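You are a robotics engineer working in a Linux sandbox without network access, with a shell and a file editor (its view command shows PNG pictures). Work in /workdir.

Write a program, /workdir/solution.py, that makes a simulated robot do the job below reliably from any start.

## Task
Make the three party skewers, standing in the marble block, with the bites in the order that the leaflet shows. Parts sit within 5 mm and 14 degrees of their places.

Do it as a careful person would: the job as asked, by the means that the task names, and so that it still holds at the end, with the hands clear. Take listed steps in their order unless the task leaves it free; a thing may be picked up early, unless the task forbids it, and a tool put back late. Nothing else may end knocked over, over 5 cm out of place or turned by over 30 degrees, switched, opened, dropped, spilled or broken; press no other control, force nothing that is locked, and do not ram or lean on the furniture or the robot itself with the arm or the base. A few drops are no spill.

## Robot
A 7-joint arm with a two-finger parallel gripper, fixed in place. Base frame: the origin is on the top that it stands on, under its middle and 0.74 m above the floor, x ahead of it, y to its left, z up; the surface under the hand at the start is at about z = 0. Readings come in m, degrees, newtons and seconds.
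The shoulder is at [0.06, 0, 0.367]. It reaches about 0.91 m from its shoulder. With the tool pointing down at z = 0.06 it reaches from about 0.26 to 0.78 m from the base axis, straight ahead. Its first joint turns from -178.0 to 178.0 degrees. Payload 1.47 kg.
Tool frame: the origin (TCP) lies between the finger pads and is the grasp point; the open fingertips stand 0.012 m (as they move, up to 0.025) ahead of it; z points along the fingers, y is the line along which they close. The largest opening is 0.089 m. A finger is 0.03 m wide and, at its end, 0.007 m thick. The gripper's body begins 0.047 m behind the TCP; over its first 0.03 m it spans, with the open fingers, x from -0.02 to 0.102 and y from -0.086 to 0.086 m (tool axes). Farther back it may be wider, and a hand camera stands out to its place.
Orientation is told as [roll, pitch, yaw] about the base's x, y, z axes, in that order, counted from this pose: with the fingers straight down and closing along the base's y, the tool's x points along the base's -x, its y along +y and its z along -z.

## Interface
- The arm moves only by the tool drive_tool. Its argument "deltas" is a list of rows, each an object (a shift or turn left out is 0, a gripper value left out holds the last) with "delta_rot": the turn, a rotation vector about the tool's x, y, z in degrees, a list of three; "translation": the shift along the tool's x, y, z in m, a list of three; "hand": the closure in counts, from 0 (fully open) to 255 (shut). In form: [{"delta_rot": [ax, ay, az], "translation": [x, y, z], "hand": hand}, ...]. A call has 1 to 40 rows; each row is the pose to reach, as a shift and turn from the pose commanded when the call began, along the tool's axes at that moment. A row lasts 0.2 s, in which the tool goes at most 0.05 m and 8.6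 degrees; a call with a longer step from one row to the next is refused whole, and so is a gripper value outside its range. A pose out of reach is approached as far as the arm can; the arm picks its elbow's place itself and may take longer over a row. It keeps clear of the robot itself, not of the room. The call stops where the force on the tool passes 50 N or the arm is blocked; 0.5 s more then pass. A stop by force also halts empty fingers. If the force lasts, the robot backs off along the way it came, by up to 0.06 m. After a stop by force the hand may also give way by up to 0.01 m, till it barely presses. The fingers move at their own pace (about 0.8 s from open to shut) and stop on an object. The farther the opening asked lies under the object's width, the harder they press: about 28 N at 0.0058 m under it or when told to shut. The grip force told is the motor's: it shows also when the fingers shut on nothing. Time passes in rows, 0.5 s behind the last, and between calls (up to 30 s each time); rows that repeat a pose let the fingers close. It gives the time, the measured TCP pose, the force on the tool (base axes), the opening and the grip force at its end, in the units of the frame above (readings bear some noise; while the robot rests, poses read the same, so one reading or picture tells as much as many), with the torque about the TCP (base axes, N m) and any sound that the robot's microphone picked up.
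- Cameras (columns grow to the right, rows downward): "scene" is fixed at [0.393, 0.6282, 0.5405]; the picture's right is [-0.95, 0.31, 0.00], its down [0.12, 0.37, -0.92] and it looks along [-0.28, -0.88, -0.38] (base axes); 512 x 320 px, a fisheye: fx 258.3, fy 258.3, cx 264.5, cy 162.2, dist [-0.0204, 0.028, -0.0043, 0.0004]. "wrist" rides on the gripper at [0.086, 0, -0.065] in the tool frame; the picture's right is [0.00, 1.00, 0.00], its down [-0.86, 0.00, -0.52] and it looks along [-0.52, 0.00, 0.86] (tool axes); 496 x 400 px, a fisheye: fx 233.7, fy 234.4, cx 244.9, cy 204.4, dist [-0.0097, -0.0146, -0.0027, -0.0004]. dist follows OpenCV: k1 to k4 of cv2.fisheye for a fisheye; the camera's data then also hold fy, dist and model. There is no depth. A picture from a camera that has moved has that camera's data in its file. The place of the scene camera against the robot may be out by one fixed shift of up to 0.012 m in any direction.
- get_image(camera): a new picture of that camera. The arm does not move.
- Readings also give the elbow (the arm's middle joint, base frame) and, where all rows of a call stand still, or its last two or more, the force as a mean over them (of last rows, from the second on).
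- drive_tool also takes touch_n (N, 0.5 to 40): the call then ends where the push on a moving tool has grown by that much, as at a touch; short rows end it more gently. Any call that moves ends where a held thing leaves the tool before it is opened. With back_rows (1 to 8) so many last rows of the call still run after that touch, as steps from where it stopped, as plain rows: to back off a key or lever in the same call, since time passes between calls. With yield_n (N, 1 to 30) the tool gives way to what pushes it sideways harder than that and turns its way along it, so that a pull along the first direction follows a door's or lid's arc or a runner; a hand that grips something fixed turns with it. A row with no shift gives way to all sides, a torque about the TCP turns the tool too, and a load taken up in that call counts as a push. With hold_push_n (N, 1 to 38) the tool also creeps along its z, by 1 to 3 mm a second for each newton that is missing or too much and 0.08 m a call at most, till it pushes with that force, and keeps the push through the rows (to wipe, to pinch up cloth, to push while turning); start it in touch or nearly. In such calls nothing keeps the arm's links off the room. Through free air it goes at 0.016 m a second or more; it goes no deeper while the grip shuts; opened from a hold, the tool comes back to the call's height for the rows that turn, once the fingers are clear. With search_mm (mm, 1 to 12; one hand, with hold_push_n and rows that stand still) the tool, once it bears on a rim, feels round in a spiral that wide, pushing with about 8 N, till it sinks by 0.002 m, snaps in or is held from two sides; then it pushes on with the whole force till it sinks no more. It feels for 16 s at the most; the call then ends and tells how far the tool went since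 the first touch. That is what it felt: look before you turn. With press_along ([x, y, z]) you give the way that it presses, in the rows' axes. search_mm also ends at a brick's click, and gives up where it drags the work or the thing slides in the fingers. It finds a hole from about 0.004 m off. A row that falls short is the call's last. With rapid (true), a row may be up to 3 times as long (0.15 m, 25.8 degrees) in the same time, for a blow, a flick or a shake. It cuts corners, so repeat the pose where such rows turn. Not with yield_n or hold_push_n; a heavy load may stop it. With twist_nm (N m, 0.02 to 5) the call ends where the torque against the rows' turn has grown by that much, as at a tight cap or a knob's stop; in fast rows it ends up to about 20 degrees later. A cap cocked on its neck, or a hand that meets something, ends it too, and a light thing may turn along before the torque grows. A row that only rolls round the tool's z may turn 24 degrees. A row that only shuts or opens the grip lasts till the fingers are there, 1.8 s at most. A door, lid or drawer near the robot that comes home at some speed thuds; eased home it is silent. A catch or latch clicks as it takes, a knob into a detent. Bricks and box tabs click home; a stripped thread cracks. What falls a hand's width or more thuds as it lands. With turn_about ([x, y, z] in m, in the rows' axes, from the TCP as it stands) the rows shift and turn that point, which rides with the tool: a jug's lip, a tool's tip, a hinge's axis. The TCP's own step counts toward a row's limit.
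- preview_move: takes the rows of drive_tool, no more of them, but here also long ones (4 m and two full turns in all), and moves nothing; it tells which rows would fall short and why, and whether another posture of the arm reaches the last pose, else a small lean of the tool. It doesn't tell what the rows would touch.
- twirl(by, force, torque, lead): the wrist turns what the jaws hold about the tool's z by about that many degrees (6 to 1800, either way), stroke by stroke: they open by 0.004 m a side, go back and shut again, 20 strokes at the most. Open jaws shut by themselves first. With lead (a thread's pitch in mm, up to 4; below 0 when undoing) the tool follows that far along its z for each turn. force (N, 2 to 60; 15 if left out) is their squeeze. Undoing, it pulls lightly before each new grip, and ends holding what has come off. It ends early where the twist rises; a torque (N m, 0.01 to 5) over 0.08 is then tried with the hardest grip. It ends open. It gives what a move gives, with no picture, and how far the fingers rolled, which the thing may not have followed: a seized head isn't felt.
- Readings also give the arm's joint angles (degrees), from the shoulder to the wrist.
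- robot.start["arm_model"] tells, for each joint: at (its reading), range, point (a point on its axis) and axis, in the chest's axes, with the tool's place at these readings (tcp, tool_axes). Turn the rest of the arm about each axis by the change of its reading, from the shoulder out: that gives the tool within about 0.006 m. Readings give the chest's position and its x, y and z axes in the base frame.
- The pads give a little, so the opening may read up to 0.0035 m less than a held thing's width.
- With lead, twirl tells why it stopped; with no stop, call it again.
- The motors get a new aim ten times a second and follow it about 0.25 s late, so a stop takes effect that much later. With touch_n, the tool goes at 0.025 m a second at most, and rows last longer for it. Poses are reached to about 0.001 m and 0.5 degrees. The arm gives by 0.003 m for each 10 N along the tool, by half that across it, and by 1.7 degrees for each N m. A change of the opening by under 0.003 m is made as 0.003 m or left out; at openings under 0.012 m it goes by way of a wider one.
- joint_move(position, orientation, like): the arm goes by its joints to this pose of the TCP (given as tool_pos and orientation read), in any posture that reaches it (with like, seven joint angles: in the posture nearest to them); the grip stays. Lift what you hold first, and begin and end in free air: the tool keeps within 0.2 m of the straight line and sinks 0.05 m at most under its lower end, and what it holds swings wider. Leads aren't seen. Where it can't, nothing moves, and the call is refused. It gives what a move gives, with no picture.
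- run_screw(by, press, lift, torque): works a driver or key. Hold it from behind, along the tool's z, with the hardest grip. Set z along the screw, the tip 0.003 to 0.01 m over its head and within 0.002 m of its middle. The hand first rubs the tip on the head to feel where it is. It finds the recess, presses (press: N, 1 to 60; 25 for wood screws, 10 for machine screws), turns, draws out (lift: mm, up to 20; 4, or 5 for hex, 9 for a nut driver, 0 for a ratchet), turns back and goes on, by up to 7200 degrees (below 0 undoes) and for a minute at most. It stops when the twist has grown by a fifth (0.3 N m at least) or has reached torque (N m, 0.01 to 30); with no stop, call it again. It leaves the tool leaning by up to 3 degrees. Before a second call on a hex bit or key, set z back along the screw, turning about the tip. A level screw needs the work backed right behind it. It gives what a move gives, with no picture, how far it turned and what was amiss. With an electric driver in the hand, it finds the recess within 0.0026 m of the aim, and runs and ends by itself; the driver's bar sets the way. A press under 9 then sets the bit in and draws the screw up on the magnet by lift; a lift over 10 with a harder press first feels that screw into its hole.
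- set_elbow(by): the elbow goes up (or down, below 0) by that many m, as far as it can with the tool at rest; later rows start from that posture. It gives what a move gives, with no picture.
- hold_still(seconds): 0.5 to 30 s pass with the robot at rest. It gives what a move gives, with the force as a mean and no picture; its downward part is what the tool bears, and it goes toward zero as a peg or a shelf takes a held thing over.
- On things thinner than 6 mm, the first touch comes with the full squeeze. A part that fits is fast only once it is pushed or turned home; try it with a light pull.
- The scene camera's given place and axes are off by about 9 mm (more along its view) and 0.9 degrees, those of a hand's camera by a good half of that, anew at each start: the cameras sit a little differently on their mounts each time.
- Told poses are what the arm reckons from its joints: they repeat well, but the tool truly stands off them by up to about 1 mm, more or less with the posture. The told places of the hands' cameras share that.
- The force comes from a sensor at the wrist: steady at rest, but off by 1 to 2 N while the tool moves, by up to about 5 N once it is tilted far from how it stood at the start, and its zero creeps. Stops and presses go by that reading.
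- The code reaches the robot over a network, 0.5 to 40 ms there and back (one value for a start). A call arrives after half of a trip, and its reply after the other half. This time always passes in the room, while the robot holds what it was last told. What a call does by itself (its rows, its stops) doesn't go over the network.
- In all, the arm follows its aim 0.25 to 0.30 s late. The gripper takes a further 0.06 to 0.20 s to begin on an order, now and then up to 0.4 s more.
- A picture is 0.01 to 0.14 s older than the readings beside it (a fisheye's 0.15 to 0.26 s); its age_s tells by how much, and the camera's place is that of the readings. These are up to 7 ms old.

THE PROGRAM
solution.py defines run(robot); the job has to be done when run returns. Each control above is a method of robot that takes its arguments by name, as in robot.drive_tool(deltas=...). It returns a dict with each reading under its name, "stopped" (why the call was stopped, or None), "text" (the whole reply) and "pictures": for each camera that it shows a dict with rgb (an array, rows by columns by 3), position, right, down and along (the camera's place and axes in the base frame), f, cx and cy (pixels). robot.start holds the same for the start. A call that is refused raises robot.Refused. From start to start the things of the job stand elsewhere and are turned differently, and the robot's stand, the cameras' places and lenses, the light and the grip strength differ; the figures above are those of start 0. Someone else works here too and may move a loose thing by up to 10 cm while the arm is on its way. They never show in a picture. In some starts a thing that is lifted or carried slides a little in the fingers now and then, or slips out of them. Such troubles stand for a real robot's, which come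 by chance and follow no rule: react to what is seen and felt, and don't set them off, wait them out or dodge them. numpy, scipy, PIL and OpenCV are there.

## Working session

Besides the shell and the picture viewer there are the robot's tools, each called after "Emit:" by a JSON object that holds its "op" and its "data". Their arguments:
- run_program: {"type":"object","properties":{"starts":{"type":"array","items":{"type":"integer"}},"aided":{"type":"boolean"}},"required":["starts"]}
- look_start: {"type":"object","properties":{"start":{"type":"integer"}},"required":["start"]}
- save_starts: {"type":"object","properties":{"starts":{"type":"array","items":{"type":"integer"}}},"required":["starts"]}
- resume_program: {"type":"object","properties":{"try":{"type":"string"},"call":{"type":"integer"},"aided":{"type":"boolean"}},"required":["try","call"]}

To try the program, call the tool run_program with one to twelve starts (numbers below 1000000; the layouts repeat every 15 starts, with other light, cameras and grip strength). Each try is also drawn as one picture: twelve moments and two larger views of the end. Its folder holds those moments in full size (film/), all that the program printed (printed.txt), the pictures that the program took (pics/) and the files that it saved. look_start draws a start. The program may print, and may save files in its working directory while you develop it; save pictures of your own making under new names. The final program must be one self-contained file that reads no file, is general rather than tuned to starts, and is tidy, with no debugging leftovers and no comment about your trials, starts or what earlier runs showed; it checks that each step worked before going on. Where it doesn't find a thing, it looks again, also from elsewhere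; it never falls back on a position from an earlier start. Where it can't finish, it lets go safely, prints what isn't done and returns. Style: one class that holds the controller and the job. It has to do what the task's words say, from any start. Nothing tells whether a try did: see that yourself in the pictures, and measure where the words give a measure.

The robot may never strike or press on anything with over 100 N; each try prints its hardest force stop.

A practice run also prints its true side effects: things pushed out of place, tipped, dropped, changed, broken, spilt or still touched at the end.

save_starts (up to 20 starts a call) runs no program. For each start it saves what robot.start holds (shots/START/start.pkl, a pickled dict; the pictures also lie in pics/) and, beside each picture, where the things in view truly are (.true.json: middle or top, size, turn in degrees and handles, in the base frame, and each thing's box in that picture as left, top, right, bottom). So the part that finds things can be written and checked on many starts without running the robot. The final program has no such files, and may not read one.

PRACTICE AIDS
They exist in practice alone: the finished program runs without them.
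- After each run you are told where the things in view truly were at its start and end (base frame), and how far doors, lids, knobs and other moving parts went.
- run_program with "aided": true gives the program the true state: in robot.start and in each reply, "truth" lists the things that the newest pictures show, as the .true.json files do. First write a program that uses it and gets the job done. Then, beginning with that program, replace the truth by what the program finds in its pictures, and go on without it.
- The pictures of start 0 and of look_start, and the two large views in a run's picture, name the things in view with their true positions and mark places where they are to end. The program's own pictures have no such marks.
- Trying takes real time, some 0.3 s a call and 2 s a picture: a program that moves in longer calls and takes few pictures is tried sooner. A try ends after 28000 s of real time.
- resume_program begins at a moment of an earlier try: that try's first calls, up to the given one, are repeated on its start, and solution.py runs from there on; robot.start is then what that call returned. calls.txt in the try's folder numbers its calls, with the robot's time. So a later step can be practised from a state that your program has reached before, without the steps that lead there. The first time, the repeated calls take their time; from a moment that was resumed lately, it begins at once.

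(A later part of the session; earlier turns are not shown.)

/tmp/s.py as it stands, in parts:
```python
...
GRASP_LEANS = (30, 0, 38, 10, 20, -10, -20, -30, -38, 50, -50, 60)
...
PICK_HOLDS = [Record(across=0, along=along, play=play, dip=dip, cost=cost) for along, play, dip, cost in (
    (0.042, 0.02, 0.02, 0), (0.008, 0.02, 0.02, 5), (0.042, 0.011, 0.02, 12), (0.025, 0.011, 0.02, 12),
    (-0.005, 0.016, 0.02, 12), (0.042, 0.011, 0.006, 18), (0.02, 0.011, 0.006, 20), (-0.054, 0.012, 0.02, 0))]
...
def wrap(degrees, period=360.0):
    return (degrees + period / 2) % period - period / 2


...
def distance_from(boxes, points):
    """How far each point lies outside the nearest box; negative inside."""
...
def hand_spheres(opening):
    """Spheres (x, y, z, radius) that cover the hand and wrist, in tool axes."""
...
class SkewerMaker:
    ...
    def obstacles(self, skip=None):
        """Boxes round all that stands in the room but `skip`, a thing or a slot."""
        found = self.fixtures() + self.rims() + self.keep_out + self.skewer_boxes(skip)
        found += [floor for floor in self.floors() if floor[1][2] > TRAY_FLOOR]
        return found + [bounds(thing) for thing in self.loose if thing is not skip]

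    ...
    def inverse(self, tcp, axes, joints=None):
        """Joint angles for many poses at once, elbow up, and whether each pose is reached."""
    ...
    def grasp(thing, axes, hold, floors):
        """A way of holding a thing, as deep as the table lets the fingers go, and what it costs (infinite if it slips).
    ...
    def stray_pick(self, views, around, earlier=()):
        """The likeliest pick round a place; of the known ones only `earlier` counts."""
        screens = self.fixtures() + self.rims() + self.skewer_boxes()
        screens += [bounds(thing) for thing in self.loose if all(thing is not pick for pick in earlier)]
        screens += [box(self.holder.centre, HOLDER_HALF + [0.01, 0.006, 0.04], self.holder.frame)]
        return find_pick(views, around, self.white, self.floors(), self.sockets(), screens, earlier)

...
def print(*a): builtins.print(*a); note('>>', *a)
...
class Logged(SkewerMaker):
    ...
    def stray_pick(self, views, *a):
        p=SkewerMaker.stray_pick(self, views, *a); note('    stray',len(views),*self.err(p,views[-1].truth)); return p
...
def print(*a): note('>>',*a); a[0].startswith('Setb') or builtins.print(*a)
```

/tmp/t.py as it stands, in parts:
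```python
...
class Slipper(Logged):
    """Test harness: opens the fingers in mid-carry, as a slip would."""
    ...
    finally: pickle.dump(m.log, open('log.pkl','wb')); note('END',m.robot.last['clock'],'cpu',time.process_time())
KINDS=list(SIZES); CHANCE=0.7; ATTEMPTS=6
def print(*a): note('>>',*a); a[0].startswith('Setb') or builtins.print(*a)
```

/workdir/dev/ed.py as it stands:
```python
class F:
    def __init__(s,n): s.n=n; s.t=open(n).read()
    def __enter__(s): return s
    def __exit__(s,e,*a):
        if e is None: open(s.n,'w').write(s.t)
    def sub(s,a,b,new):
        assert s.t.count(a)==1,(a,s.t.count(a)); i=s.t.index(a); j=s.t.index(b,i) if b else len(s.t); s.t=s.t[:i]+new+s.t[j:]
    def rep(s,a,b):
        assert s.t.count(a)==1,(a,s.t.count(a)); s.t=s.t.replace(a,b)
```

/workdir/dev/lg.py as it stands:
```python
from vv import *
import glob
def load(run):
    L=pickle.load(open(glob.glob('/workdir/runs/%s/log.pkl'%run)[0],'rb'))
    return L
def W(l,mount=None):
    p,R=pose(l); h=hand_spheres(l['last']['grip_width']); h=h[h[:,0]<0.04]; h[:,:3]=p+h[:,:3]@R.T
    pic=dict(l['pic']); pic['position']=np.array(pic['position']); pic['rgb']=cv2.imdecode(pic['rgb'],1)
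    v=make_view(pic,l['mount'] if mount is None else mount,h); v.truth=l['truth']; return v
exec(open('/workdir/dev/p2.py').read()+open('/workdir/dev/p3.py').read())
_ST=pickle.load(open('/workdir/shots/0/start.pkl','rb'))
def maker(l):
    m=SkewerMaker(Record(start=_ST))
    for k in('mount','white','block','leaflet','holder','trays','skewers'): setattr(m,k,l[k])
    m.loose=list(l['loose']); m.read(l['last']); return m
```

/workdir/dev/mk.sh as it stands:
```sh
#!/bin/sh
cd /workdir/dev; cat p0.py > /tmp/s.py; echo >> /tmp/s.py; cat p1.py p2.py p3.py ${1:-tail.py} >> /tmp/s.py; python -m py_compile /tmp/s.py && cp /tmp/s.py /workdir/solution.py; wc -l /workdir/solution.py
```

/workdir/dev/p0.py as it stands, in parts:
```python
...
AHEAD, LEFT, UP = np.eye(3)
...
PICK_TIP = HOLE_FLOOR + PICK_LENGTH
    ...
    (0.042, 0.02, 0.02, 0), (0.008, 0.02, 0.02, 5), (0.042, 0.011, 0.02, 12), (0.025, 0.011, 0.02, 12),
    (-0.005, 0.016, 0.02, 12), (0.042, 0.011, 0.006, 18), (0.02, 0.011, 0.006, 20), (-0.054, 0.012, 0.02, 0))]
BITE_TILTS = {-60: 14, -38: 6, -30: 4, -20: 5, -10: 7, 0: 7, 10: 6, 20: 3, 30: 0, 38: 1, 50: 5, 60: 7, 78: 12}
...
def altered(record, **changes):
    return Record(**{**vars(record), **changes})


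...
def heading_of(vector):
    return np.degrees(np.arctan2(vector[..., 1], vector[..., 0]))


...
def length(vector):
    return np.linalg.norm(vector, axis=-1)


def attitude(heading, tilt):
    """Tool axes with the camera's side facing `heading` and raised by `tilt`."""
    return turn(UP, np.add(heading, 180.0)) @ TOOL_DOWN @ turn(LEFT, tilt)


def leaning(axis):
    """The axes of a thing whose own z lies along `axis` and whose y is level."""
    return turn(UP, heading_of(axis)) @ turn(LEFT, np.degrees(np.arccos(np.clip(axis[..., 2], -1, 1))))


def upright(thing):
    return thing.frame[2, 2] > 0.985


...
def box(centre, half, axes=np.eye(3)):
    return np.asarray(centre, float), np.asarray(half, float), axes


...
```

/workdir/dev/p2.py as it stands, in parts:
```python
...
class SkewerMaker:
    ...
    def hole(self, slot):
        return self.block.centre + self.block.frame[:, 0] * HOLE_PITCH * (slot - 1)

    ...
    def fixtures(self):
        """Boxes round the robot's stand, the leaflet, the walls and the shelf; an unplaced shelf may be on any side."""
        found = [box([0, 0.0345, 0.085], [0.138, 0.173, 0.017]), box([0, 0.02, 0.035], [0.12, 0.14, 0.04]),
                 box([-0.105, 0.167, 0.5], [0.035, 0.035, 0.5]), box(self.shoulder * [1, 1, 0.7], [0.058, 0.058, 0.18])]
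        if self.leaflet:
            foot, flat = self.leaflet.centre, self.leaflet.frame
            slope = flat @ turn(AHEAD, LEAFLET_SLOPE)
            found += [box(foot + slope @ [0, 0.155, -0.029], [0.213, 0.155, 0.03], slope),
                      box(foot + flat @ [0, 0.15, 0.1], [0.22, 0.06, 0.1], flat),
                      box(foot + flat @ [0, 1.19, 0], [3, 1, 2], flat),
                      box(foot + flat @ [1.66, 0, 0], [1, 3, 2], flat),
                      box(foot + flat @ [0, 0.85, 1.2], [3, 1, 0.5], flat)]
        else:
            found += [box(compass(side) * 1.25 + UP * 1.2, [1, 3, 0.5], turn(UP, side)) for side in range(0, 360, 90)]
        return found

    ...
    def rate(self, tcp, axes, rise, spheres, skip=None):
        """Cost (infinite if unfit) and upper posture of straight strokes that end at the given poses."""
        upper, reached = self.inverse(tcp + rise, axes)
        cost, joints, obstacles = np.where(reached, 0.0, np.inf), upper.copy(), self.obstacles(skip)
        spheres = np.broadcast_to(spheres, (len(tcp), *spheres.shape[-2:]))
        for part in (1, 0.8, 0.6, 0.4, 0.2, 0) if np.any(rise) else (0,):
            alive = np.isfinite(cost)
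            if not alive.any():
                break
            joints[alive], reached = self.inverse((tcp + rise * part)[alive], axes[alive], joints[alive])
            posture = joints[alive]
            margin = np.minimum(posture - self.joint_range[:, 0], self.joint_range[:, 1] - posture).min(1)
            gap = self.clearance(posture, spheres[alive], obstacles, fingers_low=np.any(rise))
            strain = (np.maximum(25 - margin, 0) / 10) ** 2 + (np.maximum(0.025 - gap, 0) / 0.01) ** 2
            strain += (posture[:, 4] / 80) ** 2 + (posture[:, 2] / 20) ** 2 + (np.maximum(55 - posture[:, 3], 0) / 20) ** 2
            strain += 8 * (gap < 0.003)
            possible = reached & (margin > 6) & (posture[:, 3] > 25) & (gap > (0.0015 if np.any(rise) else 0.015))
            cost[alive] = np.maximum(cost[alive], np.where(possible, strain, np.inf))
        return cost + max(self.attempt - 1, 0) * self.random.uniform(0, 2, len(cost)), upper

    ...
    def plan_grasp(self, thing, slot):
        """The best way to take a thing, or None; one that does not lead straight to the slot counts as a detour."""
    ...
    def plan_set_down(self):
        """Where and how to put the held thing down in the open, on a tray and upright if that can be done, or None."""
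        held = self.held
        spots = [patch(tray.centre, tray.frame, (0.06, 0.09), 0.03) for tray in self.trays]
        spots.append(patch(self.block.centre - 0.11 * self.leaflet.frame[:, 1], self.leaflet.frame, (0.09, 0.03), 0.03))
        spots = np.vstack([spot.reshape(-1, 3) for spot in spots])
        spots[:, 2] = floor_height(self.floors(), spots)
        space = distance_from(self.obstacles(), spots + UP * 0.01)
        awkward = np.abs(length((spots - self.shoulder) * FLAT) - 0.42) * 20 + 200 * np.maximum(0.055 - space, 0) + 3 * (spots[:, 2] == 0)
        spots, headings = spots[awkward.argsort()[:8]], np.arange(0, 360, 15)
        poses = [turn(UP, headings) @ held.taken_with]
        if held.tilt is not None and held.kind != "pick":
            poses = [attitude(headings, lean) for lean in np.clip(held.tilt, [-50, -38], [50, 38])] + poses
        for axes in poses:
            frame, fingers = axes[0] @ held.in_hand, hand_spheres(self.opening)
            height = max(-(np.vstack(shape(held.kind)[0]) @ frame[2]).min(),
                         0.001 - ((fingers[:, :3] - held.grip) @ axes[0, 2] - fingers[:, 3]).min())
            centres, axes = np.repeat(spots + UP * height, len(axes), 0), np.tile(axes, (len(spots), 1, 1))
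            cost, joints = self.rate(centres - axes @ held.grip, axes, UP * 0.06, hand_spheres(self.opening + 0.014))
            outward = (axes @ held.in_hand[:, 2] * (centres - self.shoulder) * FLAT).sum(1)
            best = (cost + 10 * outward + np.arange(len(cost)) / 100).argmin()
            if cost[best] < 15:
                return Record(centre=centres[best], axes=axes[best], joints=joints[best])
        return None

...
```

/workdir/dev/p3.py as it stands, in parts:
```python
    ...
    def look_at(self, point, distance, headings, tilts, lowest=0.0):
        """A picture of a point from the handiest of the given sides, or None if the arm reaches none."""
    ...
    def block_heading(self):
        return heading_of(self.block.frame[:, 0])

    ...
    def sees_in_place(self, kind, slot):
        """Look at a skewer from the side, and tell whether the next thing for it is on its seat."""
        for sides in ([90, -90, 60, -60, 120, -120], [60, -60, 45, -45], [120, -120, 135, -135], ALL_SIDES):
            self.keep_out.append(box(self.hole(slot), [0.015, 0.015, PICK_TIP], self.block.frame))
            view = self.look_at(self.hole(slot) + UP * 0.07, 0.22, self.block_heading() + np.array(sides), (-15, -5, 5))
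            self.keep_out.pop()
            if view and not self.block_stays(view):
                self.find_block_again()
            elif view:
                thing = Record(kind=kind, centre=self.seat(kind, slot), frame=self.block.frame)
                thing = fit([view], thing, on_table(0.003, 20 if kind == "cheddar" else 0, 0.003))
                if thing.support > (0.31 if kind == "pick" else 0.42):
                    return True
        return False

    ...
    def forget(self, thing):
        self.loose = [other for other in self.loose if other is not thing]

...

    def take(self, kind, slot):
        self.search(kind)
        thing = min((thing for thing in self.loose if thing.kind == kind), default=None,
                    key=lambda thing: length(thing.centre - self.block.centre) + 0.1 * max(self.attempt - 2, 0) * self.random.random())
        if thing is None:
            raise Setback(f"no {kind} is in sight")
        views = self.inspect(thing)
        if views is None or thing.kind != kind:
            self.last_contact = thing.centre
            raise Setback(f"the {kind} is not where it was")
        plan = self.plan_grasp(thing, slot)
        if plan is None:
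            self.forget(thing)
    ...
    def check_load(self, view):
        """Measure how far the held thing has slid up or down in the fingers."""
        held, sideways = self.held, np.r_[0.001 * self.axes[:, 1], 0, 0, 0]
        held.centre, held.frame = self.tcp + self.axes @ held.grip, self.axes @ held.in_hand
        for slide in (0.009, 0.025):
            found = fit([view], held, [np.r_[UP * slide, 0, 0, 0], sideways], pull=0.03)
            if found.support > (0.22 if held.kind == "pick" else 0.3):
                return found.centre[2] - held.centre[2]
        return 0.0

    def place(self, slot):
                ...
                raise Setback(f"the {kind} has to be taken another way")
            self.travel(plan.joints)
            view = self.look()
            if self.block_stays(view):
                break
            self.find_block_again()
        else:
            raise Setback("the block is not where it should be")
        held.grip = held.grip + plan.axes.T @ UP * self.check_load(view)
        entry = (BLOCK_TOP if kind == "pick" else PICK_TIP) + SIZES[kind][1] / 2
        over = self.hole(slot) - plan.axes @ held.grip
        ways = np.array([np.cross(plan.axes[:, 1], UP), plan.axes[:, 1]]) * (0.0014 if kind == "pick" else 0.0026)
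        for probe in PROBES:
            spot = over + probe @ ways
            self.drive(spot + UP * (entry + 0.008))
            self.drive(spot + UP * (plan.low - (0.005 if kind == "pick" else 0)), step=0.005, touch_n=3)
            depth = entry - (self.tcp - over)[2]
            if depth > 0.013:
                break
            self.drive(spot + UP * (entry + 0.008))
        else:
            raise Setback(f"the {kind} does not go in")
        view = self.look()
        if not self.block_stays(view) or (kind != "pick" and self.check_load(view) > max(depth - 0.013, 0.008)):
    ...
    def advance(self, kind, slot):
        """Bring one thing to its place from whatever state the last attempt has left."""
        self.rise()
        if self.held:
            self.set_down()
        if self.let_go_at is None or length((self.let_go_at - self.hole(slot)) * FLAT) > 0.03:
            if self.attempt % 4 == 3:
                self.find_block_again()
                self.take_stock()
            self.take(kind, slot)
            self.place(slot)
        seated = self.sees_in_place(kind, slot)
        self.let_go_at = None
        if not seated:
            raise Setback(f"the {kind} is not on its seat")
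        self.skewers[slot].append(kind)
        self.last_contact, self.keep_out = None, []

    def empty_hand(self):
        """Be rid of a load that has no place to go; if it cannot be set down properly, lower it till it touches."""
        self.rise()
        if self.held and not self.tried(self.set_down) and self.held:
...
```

```bash
cd /workdir/dev && cp p0.py p1.py p2.py p3.py old/ && python - <<'E'
from ed import F
with F('p2.py') as f:
    f.rep("box(foot + flat @ [0, 1.19, 0], [3, 1, 2], flat)","box(foot + flat @ [0, 1.195, 0], [3, 1, 2], flat)")
    f.sub("            outward = (axes @ held.in_hand","            if cost[best] < 15:",
'''            afresh = attitude(heading_of(axes @ held.in_hand[:, 2]), -38)
            later, _ = self.rate(centres + UP * 0.02, afresh, UP * 0.06, fingers)
            best = (cost + np.minimum(later, 15) + np.arange(len(cost)) / 100).argmin()
''')
with F('p3.py') as f:
    f.sub("        thing = min((thing for thing in self.loose if thing.kind == kind), default=None,","        if thing is None:",
'''        thing = min((thing for thing in self.loose if thing.kind == kind), key=self.remoteness, default=None)
''')
    f.rep('''    def take(self, kind, slot):
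''','''    def remoteness(self, thing):
        """Near things are taken first, those found out of reach last, and after some setbacks any."""
        out_of_reach = any(length(thing.centre - place) < 0.03 for place in self.ruled_out)
        return length(thing.centre - self.block.centre) + out_of_reach + 0.1 * max(self.attempt - 2, 0) * self.random.random()

    def take(self, kind, slot):
''')
    f.rep('''        for slide in (0.009, 0.025):
''','''        for slide, least in ((0.009, 0.22 if held.kind == "pick" else 0.3), (0.025, 0.32)):
''')
    f.rep('''            if found.support > (0.22 if held.kind == "pick" else 0.3):
''','''            if found.support > least:
''')
    f.rep('''        held.grip = held.grip + plan.axes.T @ UP * self.check_load(view)
''','''        slid = min(self.check_load(view), 0.002)
        held.grip = held.grip + plan.axes.T @ UP * slid
''')
    f.rep('''(plan.low - (0.005 if kind == "pick" else 0))''','''(plan.low + (min(slid, 0) - 0.005 if kind == "pick" else 0))''')
    f.rep('''            self.keep_out.append(box(self.hole(slot), [0.015, 0.015, PICK_TIP], self.block.frame))
            view = self.look_at(self.hole(slot) + UP * 0.07, 0.22, self.block_heading() + np.array(sides), (-15, -5, 5))
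            self.keep_out.pop()
''','''            self.skewers[slot].append(kind)
            try:
                view = self.look_at(self.hole(slot) + UP * 0.07, 0.22, self.block_heading() + np.array(sides), (-15, -5, 5))
            finally:
                self.skewers[slot].pop()
''')
E
cat > /tmp/a.py <<'E'
import sys; sys.path.insert(0,'/workdir/dev')
from lg import *
np.set_printoptions(precision=3)
A=load('026_start203')
for i in (141,169,183):
    l=A[i]; m=maker(l); t=[t for t in m.loose if t.kind=='pick'][-1]
    t0=time.time(); p=m.plan_grasp(t,2); print('plan',p.tilt,round(p.cost,1),time.time()-t0)
    m.forget(t); m.opening=0.004
    m.held=altered(t,grip=p.grip,squeeze=0,tilt=p.tilt,in_hand=attitude(0,p.tilt).T,taken_with=p.axes)
    s=m.plan_set_down(); fr=s.axes@m.held.in_hand; print(' set',s.centre,fr[:,2])
    t2=Record(kind='pick',centre=s.centre,frame=leaning(fr[:,2]),likeness=1); m.held=None; m.loose.append(t2)
    p=m.plan_grasp(t2,2); print(' again',p and (p.tilt,round(p.cost,1)))
A=load('026_start206'); l=A[23]; m=maker(l)
t=[t for t in m.loose if t.kind=='pick' and not upright(t)][0]; print(t.centre,t.frame[:,2])
m.loose=[x for x in m.loose if x.kind!='pick' or x is t]
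p=m.plan_grasp(t,2); print(p and (p.tilt,p.cost,p.grip))
E
python /tmp/a.py
```

```text
plan -115 31.6 1.1254208087921143
 set [ 0.377 -0.146  0.016] [0.216 0.973 0.087]
 again (-25, np.float64(12.8))
plan -95 32.0 1.3489744663238525
 set [ 0.378 -0.146  0.016] [ 0.287 -0.954  0.087]
 again (-35, np.float64(11.9))
plan -104 30.0 1.1322810649871826
 set [ 0.373 -0.086  0.017] [ 0.265 -0.959  0.105]
 again (-34, np.float64(11.3))
[0.457 0.213 0.018] [0.412 0.91  0.044]
None
```

```bash
cd /workdir/dev && cat > /tmp/a.py <<'E'
import sys; sys.path.insert(0,'/workdir/dev')
from lg import *
np.set_printoptions(precision=3)
A=load('026_start206'); l=A[23]; m=maker(l)
t=[t for t in m.loose if t.kind=='pick' and not upright(t)][0]
t2=m.stray_pick([W(A[i]) for i in (20,21,22,23)],t.centre,[t]); vars(t).update(vars(t2)); print(t.centre,t.frame[:,2])
m.loose=[x for x in m.loose if x.kind!='pick' or x is t]
print([m.leaflet.frame.T@(t.centre+k*t.frame[:,2]-m.leaflet.centre) for k in (-.07,-.03,.07)])
floors=m.floors(); obs=m.obstacles(t)
res=[]
for hold,lean in product(PICK_HOLDS,GRASP_LEANS):
    for h in heading_of(t.frame[:,1])+np.arange(0,360,15):
        ax=attitude(h,lean); g=m.grasp(t,ax,hold,floors)
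        if not np.isfinite(g.cost): continue
        tcp=t.centre-ax@g.grip; s=hand_spheres(g.opening); c=tcp+s[:,:3]@ax.T
        gaps=np.array([(distance_from([o],c)-s[:,3]).min() for o in obs])
        res.append((gaps.min(),gaps.argmin(),hold.along,lean,round(wrap(h)),ax,tcp,s[(distance_from([obs[gaps.argmin()]],c)-s[:,3]).argmin()]))
res.sort(key=lambda r:-r[0])
for r in res[:8]:
    j,ok=m.inverse(r[6][None],r[5][None]); print(np.round(r[0],4),r[1:5],j.round(),ok,r[7])
E
python /tmp/a.py
```

```text
[0.461 0.21  0.01 ] [ 0.48   0.872 -0.092]
[array([-0.203, -0.04 ,  0.013]), array([-0.213, -0.001,  0.009]), array([-0.237,  0.095,  0.   ])]
-0.0011 (np.int64(12), -0.054, 30, 61) [[-40.  50.  50. 152.  21. -24. -88.]] [ True] [-0.011  0.016  0.021  0.004]
-0.0011 (np.int64(12), -0.054, -30, -119) [[-40.  50.  50. 152.  21. -24.  92.]] [ True] [ 0.011 -0.016  0.021  0.004]
-0.0015 (np.int64(12), -0.054, 20, 61) [[-17.  35.  34. 150.  14. -14. -66.]] [ True] [-0.011  0.016  0.021  0.004]
-0.0015 (np.int64(12), -0.054, -20, -119) [[-17.  35.  34. 150.  14. -14. 114.]] [ True] [ 0.011 -0.016  0.021  0.004]
-0.0025 (np.int64(18), -0.054, 38, 61) [[ -55.   66.   59.  153.   28.  -30. -110.]] [ True] [-0.011 -0.016  0.011  0.004]
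-0.0025 (np.int64(18), -0.054, -38, -119) [[-55.  66.  59. 153.  28. -30.  70.]] [ True] [0.011 0.016 0.011 0.004]
-0.0032 (np.int64(12), -0.054, 10, -119) [[ 27.  31.  -2. 132. -11.  26. 155.]] [ True] [0.    0.016 0.021 0.004]
-0.0032 (np.int64(12), -0.054, 10, 61) [[  8.  29.  14. 145.  16.  -1. -57.]] [ True] [0.    0.016 0.021 0.004]
```

```bash
cd /workdir/dev && python - <<'E'
from ed import F
with F('p0.py') as f:
    f.rep("(0.02, 0.011, 0.006, 20), (-0.054, 0.012, 0.02, 0))]","(0.02, 0.011, 0.006, 20), (-0.054, 0.012, 0.02, 0), (-0.048, 0.008, 0.005, 5))]")
E
cat >> /tmp/a.py <<'E'
p=m.plan_grasp(t,2); print(p and (p.tilt,p.cost,p.grip))
E
python /tmp/a.py | tail -4
```

```text
-0.0011 (np.int64(12), -0.054, -30, -119) [[-40.  50.  50. 152.  21. -24.  92.]] [ True] [ 0.011 -0.016  0.021  0.004]
-0.0014 (np.int64(12), -0.048, 10, 61) [[ 10.  29.  14. 145.  17.  -0. -57.]] [ True] [-0.011  0.014  0.021  0.004]
-0.0014 (np.int64(12), -0.048, -10, -119) [[ 10.  29.  14. 145.  17.  -0. 123.]] [ True] [ 0.011 -0.014  0.021  0.004]
None
```

```bash
cd /workdir/dev && sed -i 's/(-0.048, 0.008, 0.005, 5))\]/(-0.048, 0.008, 0.003, 8))]/' p0.py && python /tmp/a.py | tail -9
```

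```text
0.0006 (np.int64(12), -0.048, -10, -119) [[ 10.  28.  14. 145.  18.   0. 122.]] [ True] [ 0.011 -0.014  0.021  0.004]
0.0006 (np.int64(12), -0.048, 10, 61) [[ 10.  28.  14. 145.  18.   0. -58.]] [ True] [-0.011  0.014  0.021  0.004]
0.0 (np.int64(12), -0.048, 0, -119) [[ 24.  28.  -0. 139.  -0.  13. 143.]] [ True] [0.    0.014 0.021 0.004]
-0.0011 (np.int64(12), -0.054, 30, 61) [[-40.  50.  50. 152.  21. -24. -88.]] [ True] [-0.011  0.016  0.021  0.004]
-0.0011 (np.int64(12), -0.054, -30, -119) [[-40.  50.  50. 152.  21. -24.  92.]] [ True] [ 0.011 -0.016  0.021  0.004]
-0.0015 (np.int64(12), -0.054, 20, 61) [[-17.  35.  34. 150.  14. -14. -66.]] [ True] [-0.011  0.016  0.021  0.004]
-0.0015 (np.int64(12), -0.054, -20, -119) [[-17.  35.  34. 150.  14. -14. 114.]] [ True] [ 0.011 -0.016  0.021  0.004]
-0.0016 (np.int64(4), -0.048, 10, -119) [[ 28.  31.  -2. 131. -11.  27. 155.]] [ True] [-0.046 -0.012 -0.092  0.017]
None
```

```bash
cd /workdir/dev && sed -i 's/gap > (0.0015 if np.any(rise) else 0.015)/gap > (0.0005 if np.any(rise) else 0.015)/' p2.py && python /tmp/a.py | tail -1; cat tail_dev.py x_slip.py | sed 's/KINDS=list(SIZES); CHANCE=0.7; ATTEMPTS=6/KINDS=["pick"]; CHANCE=1.0; ATTEMPTS=8/' > /tmp/t.py; cat >> /tmp/t.py <<'E'
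_adv=Slipper.advance
def adv(self,kind,slot):
    if kind!='pick': raise SystemExit
    return _adv(self,kind,slot)
Slipper.advance=adv
E
./mk.sh /tmp/t.py
```

```text
(None, np.float64(62.42473101776666), array([-0.046, -0.   ,  0.037]))
1569 /workdir/solution.py
```

Emit:
{"op": "run_program", "data": {"starts": [203,206,207,212,213,214], "aided": true}}

```text
start 203: the program ran to its end; ended at 751 s after 472 calls; force stops 0; side effects: none; picture: runs/027_start203/film.png
truly, at the start (base frame, m): marble block middle [0.286, 0.146, 0.016], turned -114.0 degrees; party pick middle [0.362, 0.495, 0.074], turned -84.0 degrees; cucumber chunk middle [0.2, 0.416, 0.012], turned -84.0 degrees; mozzarella pearl middle [0.241, -0.127, 0.015], turned -85.0 degrees; pierced tomato middle [0.247, -0.193, 0.016], turned -85.0 degrees; queen olive middle [0.235, -0.061, 0.015], turned -85.0 degrees; party pick middle [0.368, 0.435, 0.074], turned -84.0 degrees; salami chunk middle [0.207, 0.351, 0.012], turned -84.0 degrees; cheddar cube middle [0.192, 0.482, 0.014], turned -84.0 degrees; cucumber chunk middle [0.291, 0.36, 0.012], turned -84.0 degrees; pierced tomato middle [0.325, -0.053, 0.016], turned -85.0 degrees; party pick middle [0.375, 0.376, 0.074], turned -84.0 degrees; cheddar cube middle [0.284, 0.426, 0.014], turned -84.0 degrees; salami chunk middle [0.277, 0.492, 0.012], turned -84.0 degrees; mozzarella pearl middle [0.336, -0.185, 0.015], turned -85.0 degrees; queen olive middle [0.331, -0.119, 0.015], turned -85.0 degrees
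truly, at the end (base frame, m): marble block middle [0.286, 0.146, 0.016], turned -114.0 degrees; party pick middle [0.257, 0.082, 0.078], turned 157.0 degrees; cucumber chunk middle [0.2, 0.416, 0.012], turned -84.0 degrees; mozzarella pearl middle [0.241, -0.127, 0.015], turned -85.0 degrees; pierced tomato middle [0.247, -0.193, 0.016], turned -85.0 degrees; queen olive middle [0.235, -0.061, 0.015], turned -85.0 degrees; party pick middle [0.286, 0.146, 0.078], turned -78.0 degrees; salami chunk middle [0.207, 0.351, 0.012], turned -84.0 degrees; cheddar cube middle [0.192, 0.482, 0.014], turned -84.0 degrees; cucumber chunk middle [0.291, 0.36, 0.012], turned -84.0 degrees; pierced tomato middle [0.325, -0.053, 0.016], turned -85.0 degrees; party pick middle [0.314, 0.21, 0.078], turned -134.0 degrees; cheddar cube middle [0.284, 0.426, 0.014], turned -84.0 degrees; salami chunk middle [0.277, 0.492, 0.012], turned -84.0 degrees; mozzarella pearl middle [0.336, -0.185, 0.015], turned -85.0 degrees; queen olive middle [0.331, -0.119, 0.015], turned -85.0 degrees
ABORT

start 206: the program ran to its end; ended at 472 s after 311 calls; force stops 0; side effects: none; picture: runs/027_start206/film.png
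truly, at the start (base frame, m): marble block middle [0.472, -0.086, 0.016], turned -57.0 degrees; party pick middle [0.309, 0.223, 0.074], turned -40.0 degrees; cucumber chunk middle [0.246, 0.054, 0.012], turned -40.0 degrees; mozzarella pearl middle [0.644, -0.282, 0.015], turned -45.0 degrees; pierced tomato middle [0.691, -0.329, 0.016], turned -45.0 degrees; queen olive middle [0.598, -0.235, 0.015], turned -45.0 degrees; party pick middle [0.355, 0.185, 0.074], turned -40.0 degrees; salami chunk middle [0.296, 0.012, 0.012], turned -40.0 degrees; cheddar cube middle [0.195, 0.097, 0.014], turned -40.0 degrees; cucumber chunk middle [0.351, 0.077, 0.012], turned -40.0 degrees; pierced tomato middle [0.661, -0.172, 0.016], turned -45.0 degrees; party pick middle [0.401, 0.146, 0.074], turned -40.0 degrees; cheddar cube middle [0.3, 0.119, 0.014], turned -40.0 degrees; salami chunk middle [0.25, 0.162, 0.012], turned -40.0 degrees; mozzarella pearl middle [0.754, -0.265, 0.015], turned -45.0 degrees; queen olive middle [0.708, -0.219, 0.015], turned -45.0 degrees
truly, at the end (base frame, m): marble block middle [0.472, -0.086, 0.016], turned -57.0 degrees; party pick middle [0.51, -0.145, 0.078], turned 75.0 degrees; cucumber chunk middle [0.246, 0.054, 0.012], turned -40.0 degrees; mozzarella pearl middle [0.644, -0.282, 0.015], turned -45.0 degrees; pierced tomato middle [0.691, -0.329, 0.016], turned -45.0 degrees; queen olive middle [0.598, -0.235, 0.015], turned -45.0 degrees; party pick middle [0.433, -0.028, 0.078], turned -112.0 degrees; salami chunk middle [0.296, 0.012, 0.012], turned -40.0 degrees; cheddar cube middle [0.195, 0.096, 0.014], turned -40.0 degrees; cucumber chunk middle [0.351, 0.077, 0.012], turned -40.0 degrees; pierced tomato middle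 [0.661, -0.172, 0.016], turned -45.0 degrees; party pick middle [0.472, -0.086, 0.078], turned -109.0 degrees; cheddar cube middle [0.3, 0.119, 0.014], turned -40.0 degrees; salami chunk middle [0.249, 0.162, 0.012], turned -40.0 degrees; mozzarella pearl middle [0.754, -0.265, 0.015], turned -45.0 degrees; queen olive middle [0.708, -0.219, 0.015], turned -45.0 degrees
ABORT

start 207: the program ran to its end; ended at 848 s after 522 calls; force stops 0; side effects: none; picture: runs/027_start207/film.png
truly, at the start (base frame, m): marble block middle [0.279, -0.334, 0.016], turned -102.0 degrees; party pick middle [0.401, -0.035, 0.074], turned -90.0 degrees; cucumber chunk middle [0.231, -0.095, 0.012], turned -90.0 degrees; mozzarella pearl middle [0.243, -0.626, 0.015], turned -85.0 degrees; pierced tomato middle [0.248, -0.691, 0.016], turned -85.0 degrees; queen olive middle [0.237, -0.56, 0.015], turned -85.0 degrees; party pick middle [0.401, -0.095, 0.074], turned -90.0 degrees; salami chunk middle [0.231, -0.161, 0.012], turned -90.0 degrees; cheddar cube middle [0.231, -0.029, 0.014], turned -90.0 degrees; cucumber chunk middle [0.316, -0.161, 0.012], turned -90.0 degrees; pierced tomato middle [0.327, -0.552, 0.016], turned -85.0 degrees; party pick middle [0.401, -0.155, 0.074], turned -90.0 degrees; cheddar cube middle [0.316, -0.095, 0.014], turned -90.0 degrees; salami chunk middle [0.316, -0.029, 0.012], turned -90.0 degrees; mozzarella pearl middle [0.338, -0.684, 0.015], turned -85.0 degrees; queen olive middle [0.332, -0.618, 0.015], turned -85.0 degrees
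truly, at the end (base frame, m): marble block middle [0.279, -0.334, 0.016], turned -102.0 degrees; party pick middle [0.264, -0.402, 0.078], turned 169.0 degrees; cucumber chunk middle [0.231, -0.095, 0.012], turned -90.0 degrees; mozzarella pearl middle [0.243, -0.626, 0.015], turned -85.0 degrees; pierced tomato middle [0.248, -0.691, 0.016], turned -85.0 degrees; queen olive middle [0.237, -0.56, 0.015], turned -85.0 degrees; party pick middle [0.279, -0.334, 0.078], turned -107.0 degrees; salami chunk middle [0.231, -0.161, 0.012], turned -90.0 degrees; cucumber chunk middle [0.316, -0.161, 0.012], turned -90.0 degrees; pierced tomato middle [0.327, -0.552, 0.016], turned -85.0 degrees; party pick middle [0.293, -0.265, 0.078], turned -150.0 degrees; cheddar cube middle [0.316, -0.095, 0.014], turned -90.0 degrees; salami chunk middle [0.316, -0.029, 0.012], turned -90.0 degrees; mozzarella pearl middle [0.338, -0.684, 0.015], turned -85.0 degrees; queen olive middle [0.332, -0.618, 0.015], turned -85.0 degrees; bite tray middle [0.288, -0.622, 0.006], turned -85.0 degrees
ABORT

start 212: the program ran to its end; ended at 6751 s after 3558 calls; force stops 3, the hardest at 50 N; side effects: none; picture: runs/027_start212/film.png
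truly, at the start (base frame, m): marble block middle [0.415, -0.055, 0.016], turned -35.0 degrees; party pick middle [0.308, 0.259, 0.074], turned -45.0 degrees; cucumber chunk middle [0.231, 0.096, 0.012], turned -45.0 degrees; mozzarella pearl middle [0.598, -0.26, 0.015], turned -41.0 degrees; pierced tomato middle [0.648, -0.304, 0.016], turned -41.0 degrees; queen olive middle [0.549, -0.216, 0.015], turned -41.0 degrees; party pick middle [0.351, 0.216, 0.074], turned -45.0 degrees; salami chunk middle [0.277, 0.049, 0.012], turned -45.0 degrees; cheddar cube middle [0.184, 0.143, 0.014], turned -45.0 degrees; cucumber chunk middle [0.337, 0.11, 0.012], turned -45.0 degrees; pierced tomato middle [0.609, -0.149, 0.016], turned -41.0 degrees; party pick middle [0.393, 0.174, 0.074], turned -45.0 degrees; cheddar cube middle [0.291, 0.156, 0.014], turned -45.0 degrees; salami chunk middle [0.244, 0.203, 0.012], turned -45.0 degrees; mozzarella pearl middle [0.707, -0.236, 0.015], turned -41.0 degrees; queen olive middle [0.658, -0.192, 0.015], turned -41.0 degrees
truly, at the end (base frame, m): marble block middle [0.415, -0.055, 0.016], turned -35.0 degrees; party pick middle [0.358, -0.015, 0.078], turned -108.0 degrees; cucumber chunk middle [0.231, 0.096, 0.012], turned -45.0 degrees; mozzarella pearl middle [0.598, -0.26, 0.015], turned -41.0 degrees; pierced tomato middle [0.648, -0.304, 0.016], turned -41.0 degrees; queen olive middle [0.549, -0.216, 0.015], turned -41.0 degrees; party pick middle [0.416, -0.056, 0.078], turned 89.0 degrees; salami chunk middle [0.277, 0.049, 0.012], turned -45.0 degrees; cheddar cube middle [0.184, 0.143, 0.014], turned -45.0 degrees; cucumber chunk middle [0.337, 0.11, 0.012], turned -45.0 degrees; pierced tomato middle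 [0.609, -0.149, 0.016], turned -41.0 degrees; party pick middle [0.364, 0.018, 0.066], turned -71.0 degrees; cheddar cube middle [0.291, 0.156, 0.014], turned -45.0 degrees; salami chunk middle [0.244, 0.203, 0.012], turned -45.0 degrees; mozzarella pearl middle [0.707, -0.236, 0.015], turned -41.0 degrees; queen olive middle [0.658, -0.192, 0.015], turned -41.0 degrees
ABORT

start 213: the program ran to its end; ended at 555 s after 372 calls; force stops 0; side effects: none; picture: runs/027_start213/film.png
truly, at the start (base frame, m): marble block middle [0.439, 0.076, 0.016], turned -141.0 degrees; party pick middle [0.74, 0.205, 0.074], turned -145.0 degrees; cucumber chunk middle [0.594, 0.31, 0.012], turned -145.0 degrees; mozzarella pearl middle [0.249, -0.095, 0.015], turned -134.0 degrees; pierced tomato middle [0.202, -0.142, 0.016], turned -134.0 degrees; queen olive middle [0.295, -0.047, 0.015], turned -134.0 degrees; party pick middle [0.69, 0.17, 0.074], turned -145.0 degrees; salami chunk middle [0.539, 0.273, 0.012], turned -145.0 degrees; cheddar cube middle [0.648, 0.348, 0.014], turned -145.0 degrees; cucumber chunk middle [0.588, 0.203, 0.012], turned -145.0 degrees; pierced tomato middle [0.359, -0.11, 0.016], turned -134.0 degrees; party pick middle [0.641, 0.136, 0.074], turned -145.0 degrees; cheddar cube middle [0.642, 0.24, 0.014], turned -145.0 degrees; salami chunk middle [0.696, 0.278, 0.012], turned -145.0 degrees; mozzarella pearl middle [0.267, -0.205, 0.015], turned -134.0 degrees; queen olive middle [0.313, -0.158, 0.015], turned -134.0 degrees
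truly, at the end (base frame, m): marble block middle [0.44, 0.076, 0.016], turned -141.0 degrees; party pick middle [0.386, 0.032, 0.078], turned -12.0 degrees; cucumber chunk middle [0.594, 0.31, 0.012], turned -145.0 degrees; mozzarella pearl middle [0.249, -0.095, 0.015], turned -134.0 degrees; pierced tomato middle [0.202, -0.142, 0.016], turned -134.0 degrees; queen olive middle [0.295, -0.047, 0.015], turned -134.0 degrees; party pick middle [0.44, 0.076, 0.078], turned 19.0 degrees; salami chunk middle [0.539, 0.273, 0.012], turned -145.0 degrees; cheddar cube middle [0.648, 0.348, 0.014], turned -145.0 degrees; cucumber chunk middle [0.589, 0.207, 0.012], turned -145.0 degrees; pierced tomato middle [0.359, -0.11, 0.016], turned -134.0 degrees; party pick middle [0.494, 0.121, 0.078], turned 133.0 degrees; cheddar cube middle [0.642, 0.24, 0.014], turned -145.0 degrees; salami chunk middle [0.696, 0.278, 0.012], turned -145.0 degrees; mozzarella pearl middle [0.267, -0.205, 0.015], turned -134.0 degrees; queen olive middle [0.313, -0.158, 0.015], turned -134.0 degrees
ABORT

start 214: the program crashed; ended at 2606 s after 3817 calls; force stops 0; side effects: none; picture: runs/027_start214/film.png
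truly, at the start (base frame, m): marble block middle [0.452, -0.052, 0.016], turned -73.0 degrees; party pick middle [0.296, 0.246, 0.074], turned -40.0 degrees; cucumber chunk middle [0.232, 0.077, 0.012], turned -40.0 degrees; mozzarella pearl middle [0.606, -0.273, 0.015], turned -40.0 degrees; pierced tomato middle [0.656, -0.316, 0.016], turned -40.0 degrees; queen olive middle [0.555, -0.231, 0.015], turned -40.0 degrees; party pick middle [0.342, 0.207, 0.074], turned -40.0 degrees; salami chunk middle [0.283, 0.035, 0.012], turned -40.0 degrees; cheddar cube middle [0.182, 0.12, 0.014], turned -40.0 degrees; cucumber chunk middle [0.337, 0.1, 0.012], turned -40.0 degrees; pierced tomato middle [0.614, -0.162, 0.016], turned -40.0 degrees; party pick middle [0.388, 0.169, 0.074], turned -40.0 degrees; cheddar cube middle [0.287, 0.142, 0.014], turned -40.0 degrees; salami chunk middle [0.236, 0.185, 0.012], turned -40.0 degrees; mozzarella pearl middle [0.714, -0.247, 0.015], turned -40.0 degrees; queen olive middle [0.664, -0.205, 0.015], turned -40.0 degrees
truly, at the end (base frame, m): marble block middle [0.452, -0.052, 0.016], turned -73.0 degrees; party pick middle [0.567, 0.123, 0.06], turned 133.0 degrees; cucumber chunk middle [0.232, 0.077, 0.012], turned -40.0 degrees; mozzarella pearl middle [0.606, -0.273, 0.015], turned -40.0 degrees; pierced tomato middle [0.656, -0.316, 0.016], turned -40.0 degrees; queen olive middle [0.555, -0.231, 0.015], turned -40.0 degrees; party pick middle [0.452, -0.052, 0.078], turned 172.0 degrees; salami chunk middle [0.283, 0.035, 0.012], turned -40.0 degrees; cheddar cube middle [0.182, 0.12, 0.014], turned -40.0 degrees; cucumber chunk middle [0.337, 0.1, 0.012], turned -40.0 degrees; pierced tomato middle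 [0.614, -0.162, 0.016], turned -40.0 degrees; party pick middle [0.432, 0.015, 0.078], turned 46.0 degrees; cheddar cube middle [0.287, 0.142, 0.014], turned -40.0 degrees; salami chunk middle [0.236, 0.185, 0.012], turned -40.0 degrees; mozzarella pearl middle [0.714, -0.247, 0.015], turned -40.0 degrees; queen olive middle [0.664, -0.205, 0.015], turned -40.0 degrees
   ~~~~~~~~~~^^^^^^^^
  File "solution.py", line 951, in swing
    self.swing(joints)
    ~~~~~~~~~~^^^^^^^^
  File "solution.py", line 950, in swing
    self.swing((self.joints + joints) / 2)
    ~~~~~~~~~~^^^^^^^^^^^^^^^^^^^^^^^^^^^^
  File "solution.py", line 951, in swing
    self.swing(joints)
    ~~~~~~~~~~^^^^^^^^
  File "solution.py", line 951, in swing
    self.swing(joints)
    ~~~~~~~~~~^^^^^^^^
  File "solution.py", line 951, in swing
    self.swing(joints)
    ~~~~~~~~~~^^^^^^^^
  [Previous line repeated 966 more times]
  File "solution.py", line 950, in swing
    self.swing((self.joints + joints) / 2)
    ~~~~~~~~~~^^^^^^^^^^^^^^^^^^^^^^^^^^^^
  File "solution.py", line 952, in swing
    elif not self.drive(tcp, axes):
             ~~~~~~~~~~^^^^^^^^^^^
  File "solution.py", line 923, in drive
    self.read(self.robot.drive_tool(deltas=rows + rows[-1:], **stops))
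              ~~~~~~~~~~~~~~~~~~~~~^^^^^^^^^^^^^^^^^^^^^^^^^^^^^^^^^^
  File "solution.py", line 1497, in call
    try: r=f(**k)
           ~^^^^^
    ~~~~~~~~~^^^^^^^^^^^^^^^^^^^^^^^^^^^^^^^^^^^^^^^^^^^^^^^^^^^^^^^^^^^^^^^^^^^^^^^^^^^^^^^^^^^^
    for chunk in iterable:
                 ^^^^^^^^
    yield from _iterencode_dict(o, _current_indent_level)
    yield from chunks
    yield from chunks
    yield from chunks
    yield from chunks
    yield buf + _floatstr(value)
                ~~~~~~~~~^^^^^^^
RecursionError: maximum recursion depth exceeded
```

```bash
cd /workdir/dev; python rep2.py 027 | sed 's/{!! REF[^}]*}/R/g' | sed 's/\(R \)\{6,\}/R.. /g' | cut -c1-1100; grep -n REFUSED ../runs/027_start214/out.txt | head -8 | cut -c1-420
```

```text
== 027_start203 END 751.2 cpu 155.959140628
 47 pick 0 DROP: <84/85 (-104,'lean-20',([7.8,0.,16.4]),40.0)> [77 has to be taken another way] SETDOWN <83/85 (45,'lean-38',([-5.7,0.,27.]),17.1)> R 
 130 pick 1 DROP: <84/85 (64,'lean-20',([-7.2,-0.,22.4]),25.0)> R 
 179 pick 2 DROP: [194 is not on its seat] <85/85 (-105,'lean-20',([40.5,-0.,3.8]),38.8)> [224 has to be taken another way] SETDOWN <95/95 (-57,'lean38',([-4.2,0.,24.9]),31.2)> 
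== 027_start206 END 471.7 cpu 102.539934455
 47 pick 0 DROP: <0/0 (0,'lean0',([0.,0.,57.]),4.5)> 
 111 pick 1 the pick is not where it was: <0/0 (0,'lean0',([0.,0.,57.]),0.2)> 
 160 pick 2 DROP: <55/57 (-55,'lean0',([6.5,0.2,19.6]),21.5)> 
== 027_start207 END 848.0 cpu 197.771659376
 48 pick 0 DROP: <70/70 (20,'lean-50',([-14.2,0.3,69.]),18.3)> [75 is not where it was] <70/70 (32,'lean-38',([-22.3,-0.1,61.7]),20.7)> [104 is not where it was] <70/70 (20,'lean-50',([-14.1,0.3,69.2]),18.5)> [174 is not where it was] <70/70 (32,'lean-38',([-22.3,-0.1,61.8]),24.9)> [203 is not where it was] <70/70 (32,'lean-38',([-22.,0.1,61.9]),21.9)> 
 252 pick 1 DROP: <84/85 (74,'lean-10',([-7.7,-0.,18.2]),24.8)> 
 301 pick 2 DROP: <0/0 (0,'lean0',([0.,0.,57.]),1.7)> 
== 027_start212 END 6751.1 cpu 1637.079602753
 46 pick 0 DROP: <0/0 (0,'lean0',([0.,0.,57.]),0.9)> {!! 308 515.6 stopped in row 6: the force on the tool passed its limit } [165 does not go in] SETDOWN <0/1 (0,'lean0',([0.,0.,57.]),2.1)> [281 does not go in] SETDOWN <0/0 (0,'lean0',([0.,0.,57.]),2.4)> [530 does not go in] SETDOWN <0/0 (0,'lean0',([0.,0.,57.]),2.5)> {!! 1256 2303.0 stopped in row 6: the force on the tool passed its limi} {!! 1283 2333.8 stopped in row 7: the force on the tool passed its limi} [646 does not go in] SETDOWN <0/0 (0,'lean0',([0.,0.,57.]),2.6)> 
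 845 pick 1 DROP: <0/0 (0,'lean0',([0.,0.,57.]),0.1)> 
 1024 pick 2 the pick is not where it was: [1095 no pick is in sight] [1165 no pick is in sight] [1326 no pick is in sight] [1407 no pick is in sight] [1483 no pick is in sight] [1555 no pick is in sight] R R R [1727 no pick is in sight] 
== 027_start213 END 554.8 cpu 103.586769158
 46 pick 0 DROP: <85/85 (47,'lean-38',([-30.9,-0.,43.4]),13.0)> 
 96 pick 1 DROP: <85/85 (85,'lean0',([-8.,-0.,15.8]),27.6)> [139 does not go in] SETDOWN <83/85 (53,'lean-30',([-33.5,0.,43.1]),8.4)> 
 190 pick 2 DROP: <0/0 (0,'lean0',([0.,0.,57.]),0.3)> 
== 027_start214 END 2606.1 cpu 377.299614667
 48 pick 0 DROP: <85/85 (55,'lean-30',([-6.5,-0.,26.]),22.7)> R 
 99 pick 1 DROP: <84/85 (54,'lean-30',([-34.2,0.,42.]),11.2)> 
 149 pick 2 DROP: [215 no pick is in sight] [279 no pick is in sight] [433 no pick is in sight] R.. {RecursionError: maximum recursion depth exceeded} 
79:   !! REFUSED joint_move it found no way there; nothing moved {'position': [0.43867043036457876, 0.0318601191355572, 0.34999999999999964], 'orientation': [-2.5444437451708134e-14, 54.0, 77.25480026384074], 'like': [30.063128869373216, 6.738262484794462, -1.037497631213792, 114.24169951118289, -37.57574995751623, 99.15704919245515, 139.58111889681882]}
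475:   !! REFUSED joint_move it found no way there; nothing moved {'position': [0.09342665680141496, -0.22352645816199157, 0.35000000000000003], 'orientation': [-6.3611093629270335e-15, -4.999999999999969, 68.19169520630057], 'like': [-84.53623694600812, -47.84721729097008, 0.42235136036586746, 150.72324577882762, 2.6552570969770226, 81.57952525034571, 27.052393034664917]}
476:   !! REFUSED joint_move it found no way there; nothing moved {'position': [0.09342665680141496, -0.22352645816199157, 0.35000000000000003], 'orientation': [-6.3611093629270335e-15, -4.999999999999969, 68.19169520630057], 'like': [-84.53623694600812, -47.84721729097008, 0.42235136036586746, 150.72324577882762, 2.6552570969770226, 81.57952525034571, 27.052393034664917]}
477:   !! REFUSED joint_move it found no way there; nothing moved {'position': [0.17393642135311532, -0.2692435906894728, 0.3576217943292617], 'orientation': [-2.1695382999381545, 0.9794177807282262, 90.53502167943164], 'like': [-68.56811847300406, -38.42360864548504, 0.1611756801829337, 145.6116228894138, 1.8776285484885114, 71.13976262517286, 20.426196517332457]}
478:   !! REFUSED joint_move it found no way there; nothing moved {'position': [0.09342665680141496, -0.22352645816199157, 0.35000000000000003], 'orientation': [-6.3611093629270335e-15, -4.999999999999969, 68.19169520630057], 'like': [-84.53623694600812, -47.84721729097008, 0.42235136036586746, 150.72324577882762, 2.6552570969770226, 81.57952525034571, 27.052393034664917]}
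479:   !! REFUSED joint_move it found no way there; nothing moved {'position': [0.08367670273115546, -0.15829864585256814, 0.28816167077300064], 'orientation': [-6.3611093629270335e-15, -4.999999999999981, 68.19169520630054], 'like': [-84.90601609589916, -66.49445535979913, -0.005416944496800492, 167.944972568395, 2.276592066932689, 83.02744823414048, 26.53457939963512]}
480:   !! REFUSED joint_move it found no way there; nothing moved {'position': [0.09088940039677233, -0.17550411256006493, 0.3406357294710594], 'orientation': [-1.5071749635620721, -3.264934951788819, 70.83392106259083], 'like': [-53.50300804794958, -67.54722767989956, -19.7527084722484, 158.0224862841975, -14.761703966533656, 89.41372411707025, 48.36728969981756]}
481:   !! REFUSED joint_move it found no way there; nothing moved {'position': [0.09018545947292067, -0.19533189394317407, 0.35152628545685993], 'orientation': [-1.4309838934401313, -3.8317657175437696, 70.16796880701887], 'like': [-37.801504023974786, -68.07361383994979, -29.6263542361242, 153.06124314209876, -23.280851983266828, 92.60686205853511, 59.28364484990878]}
```

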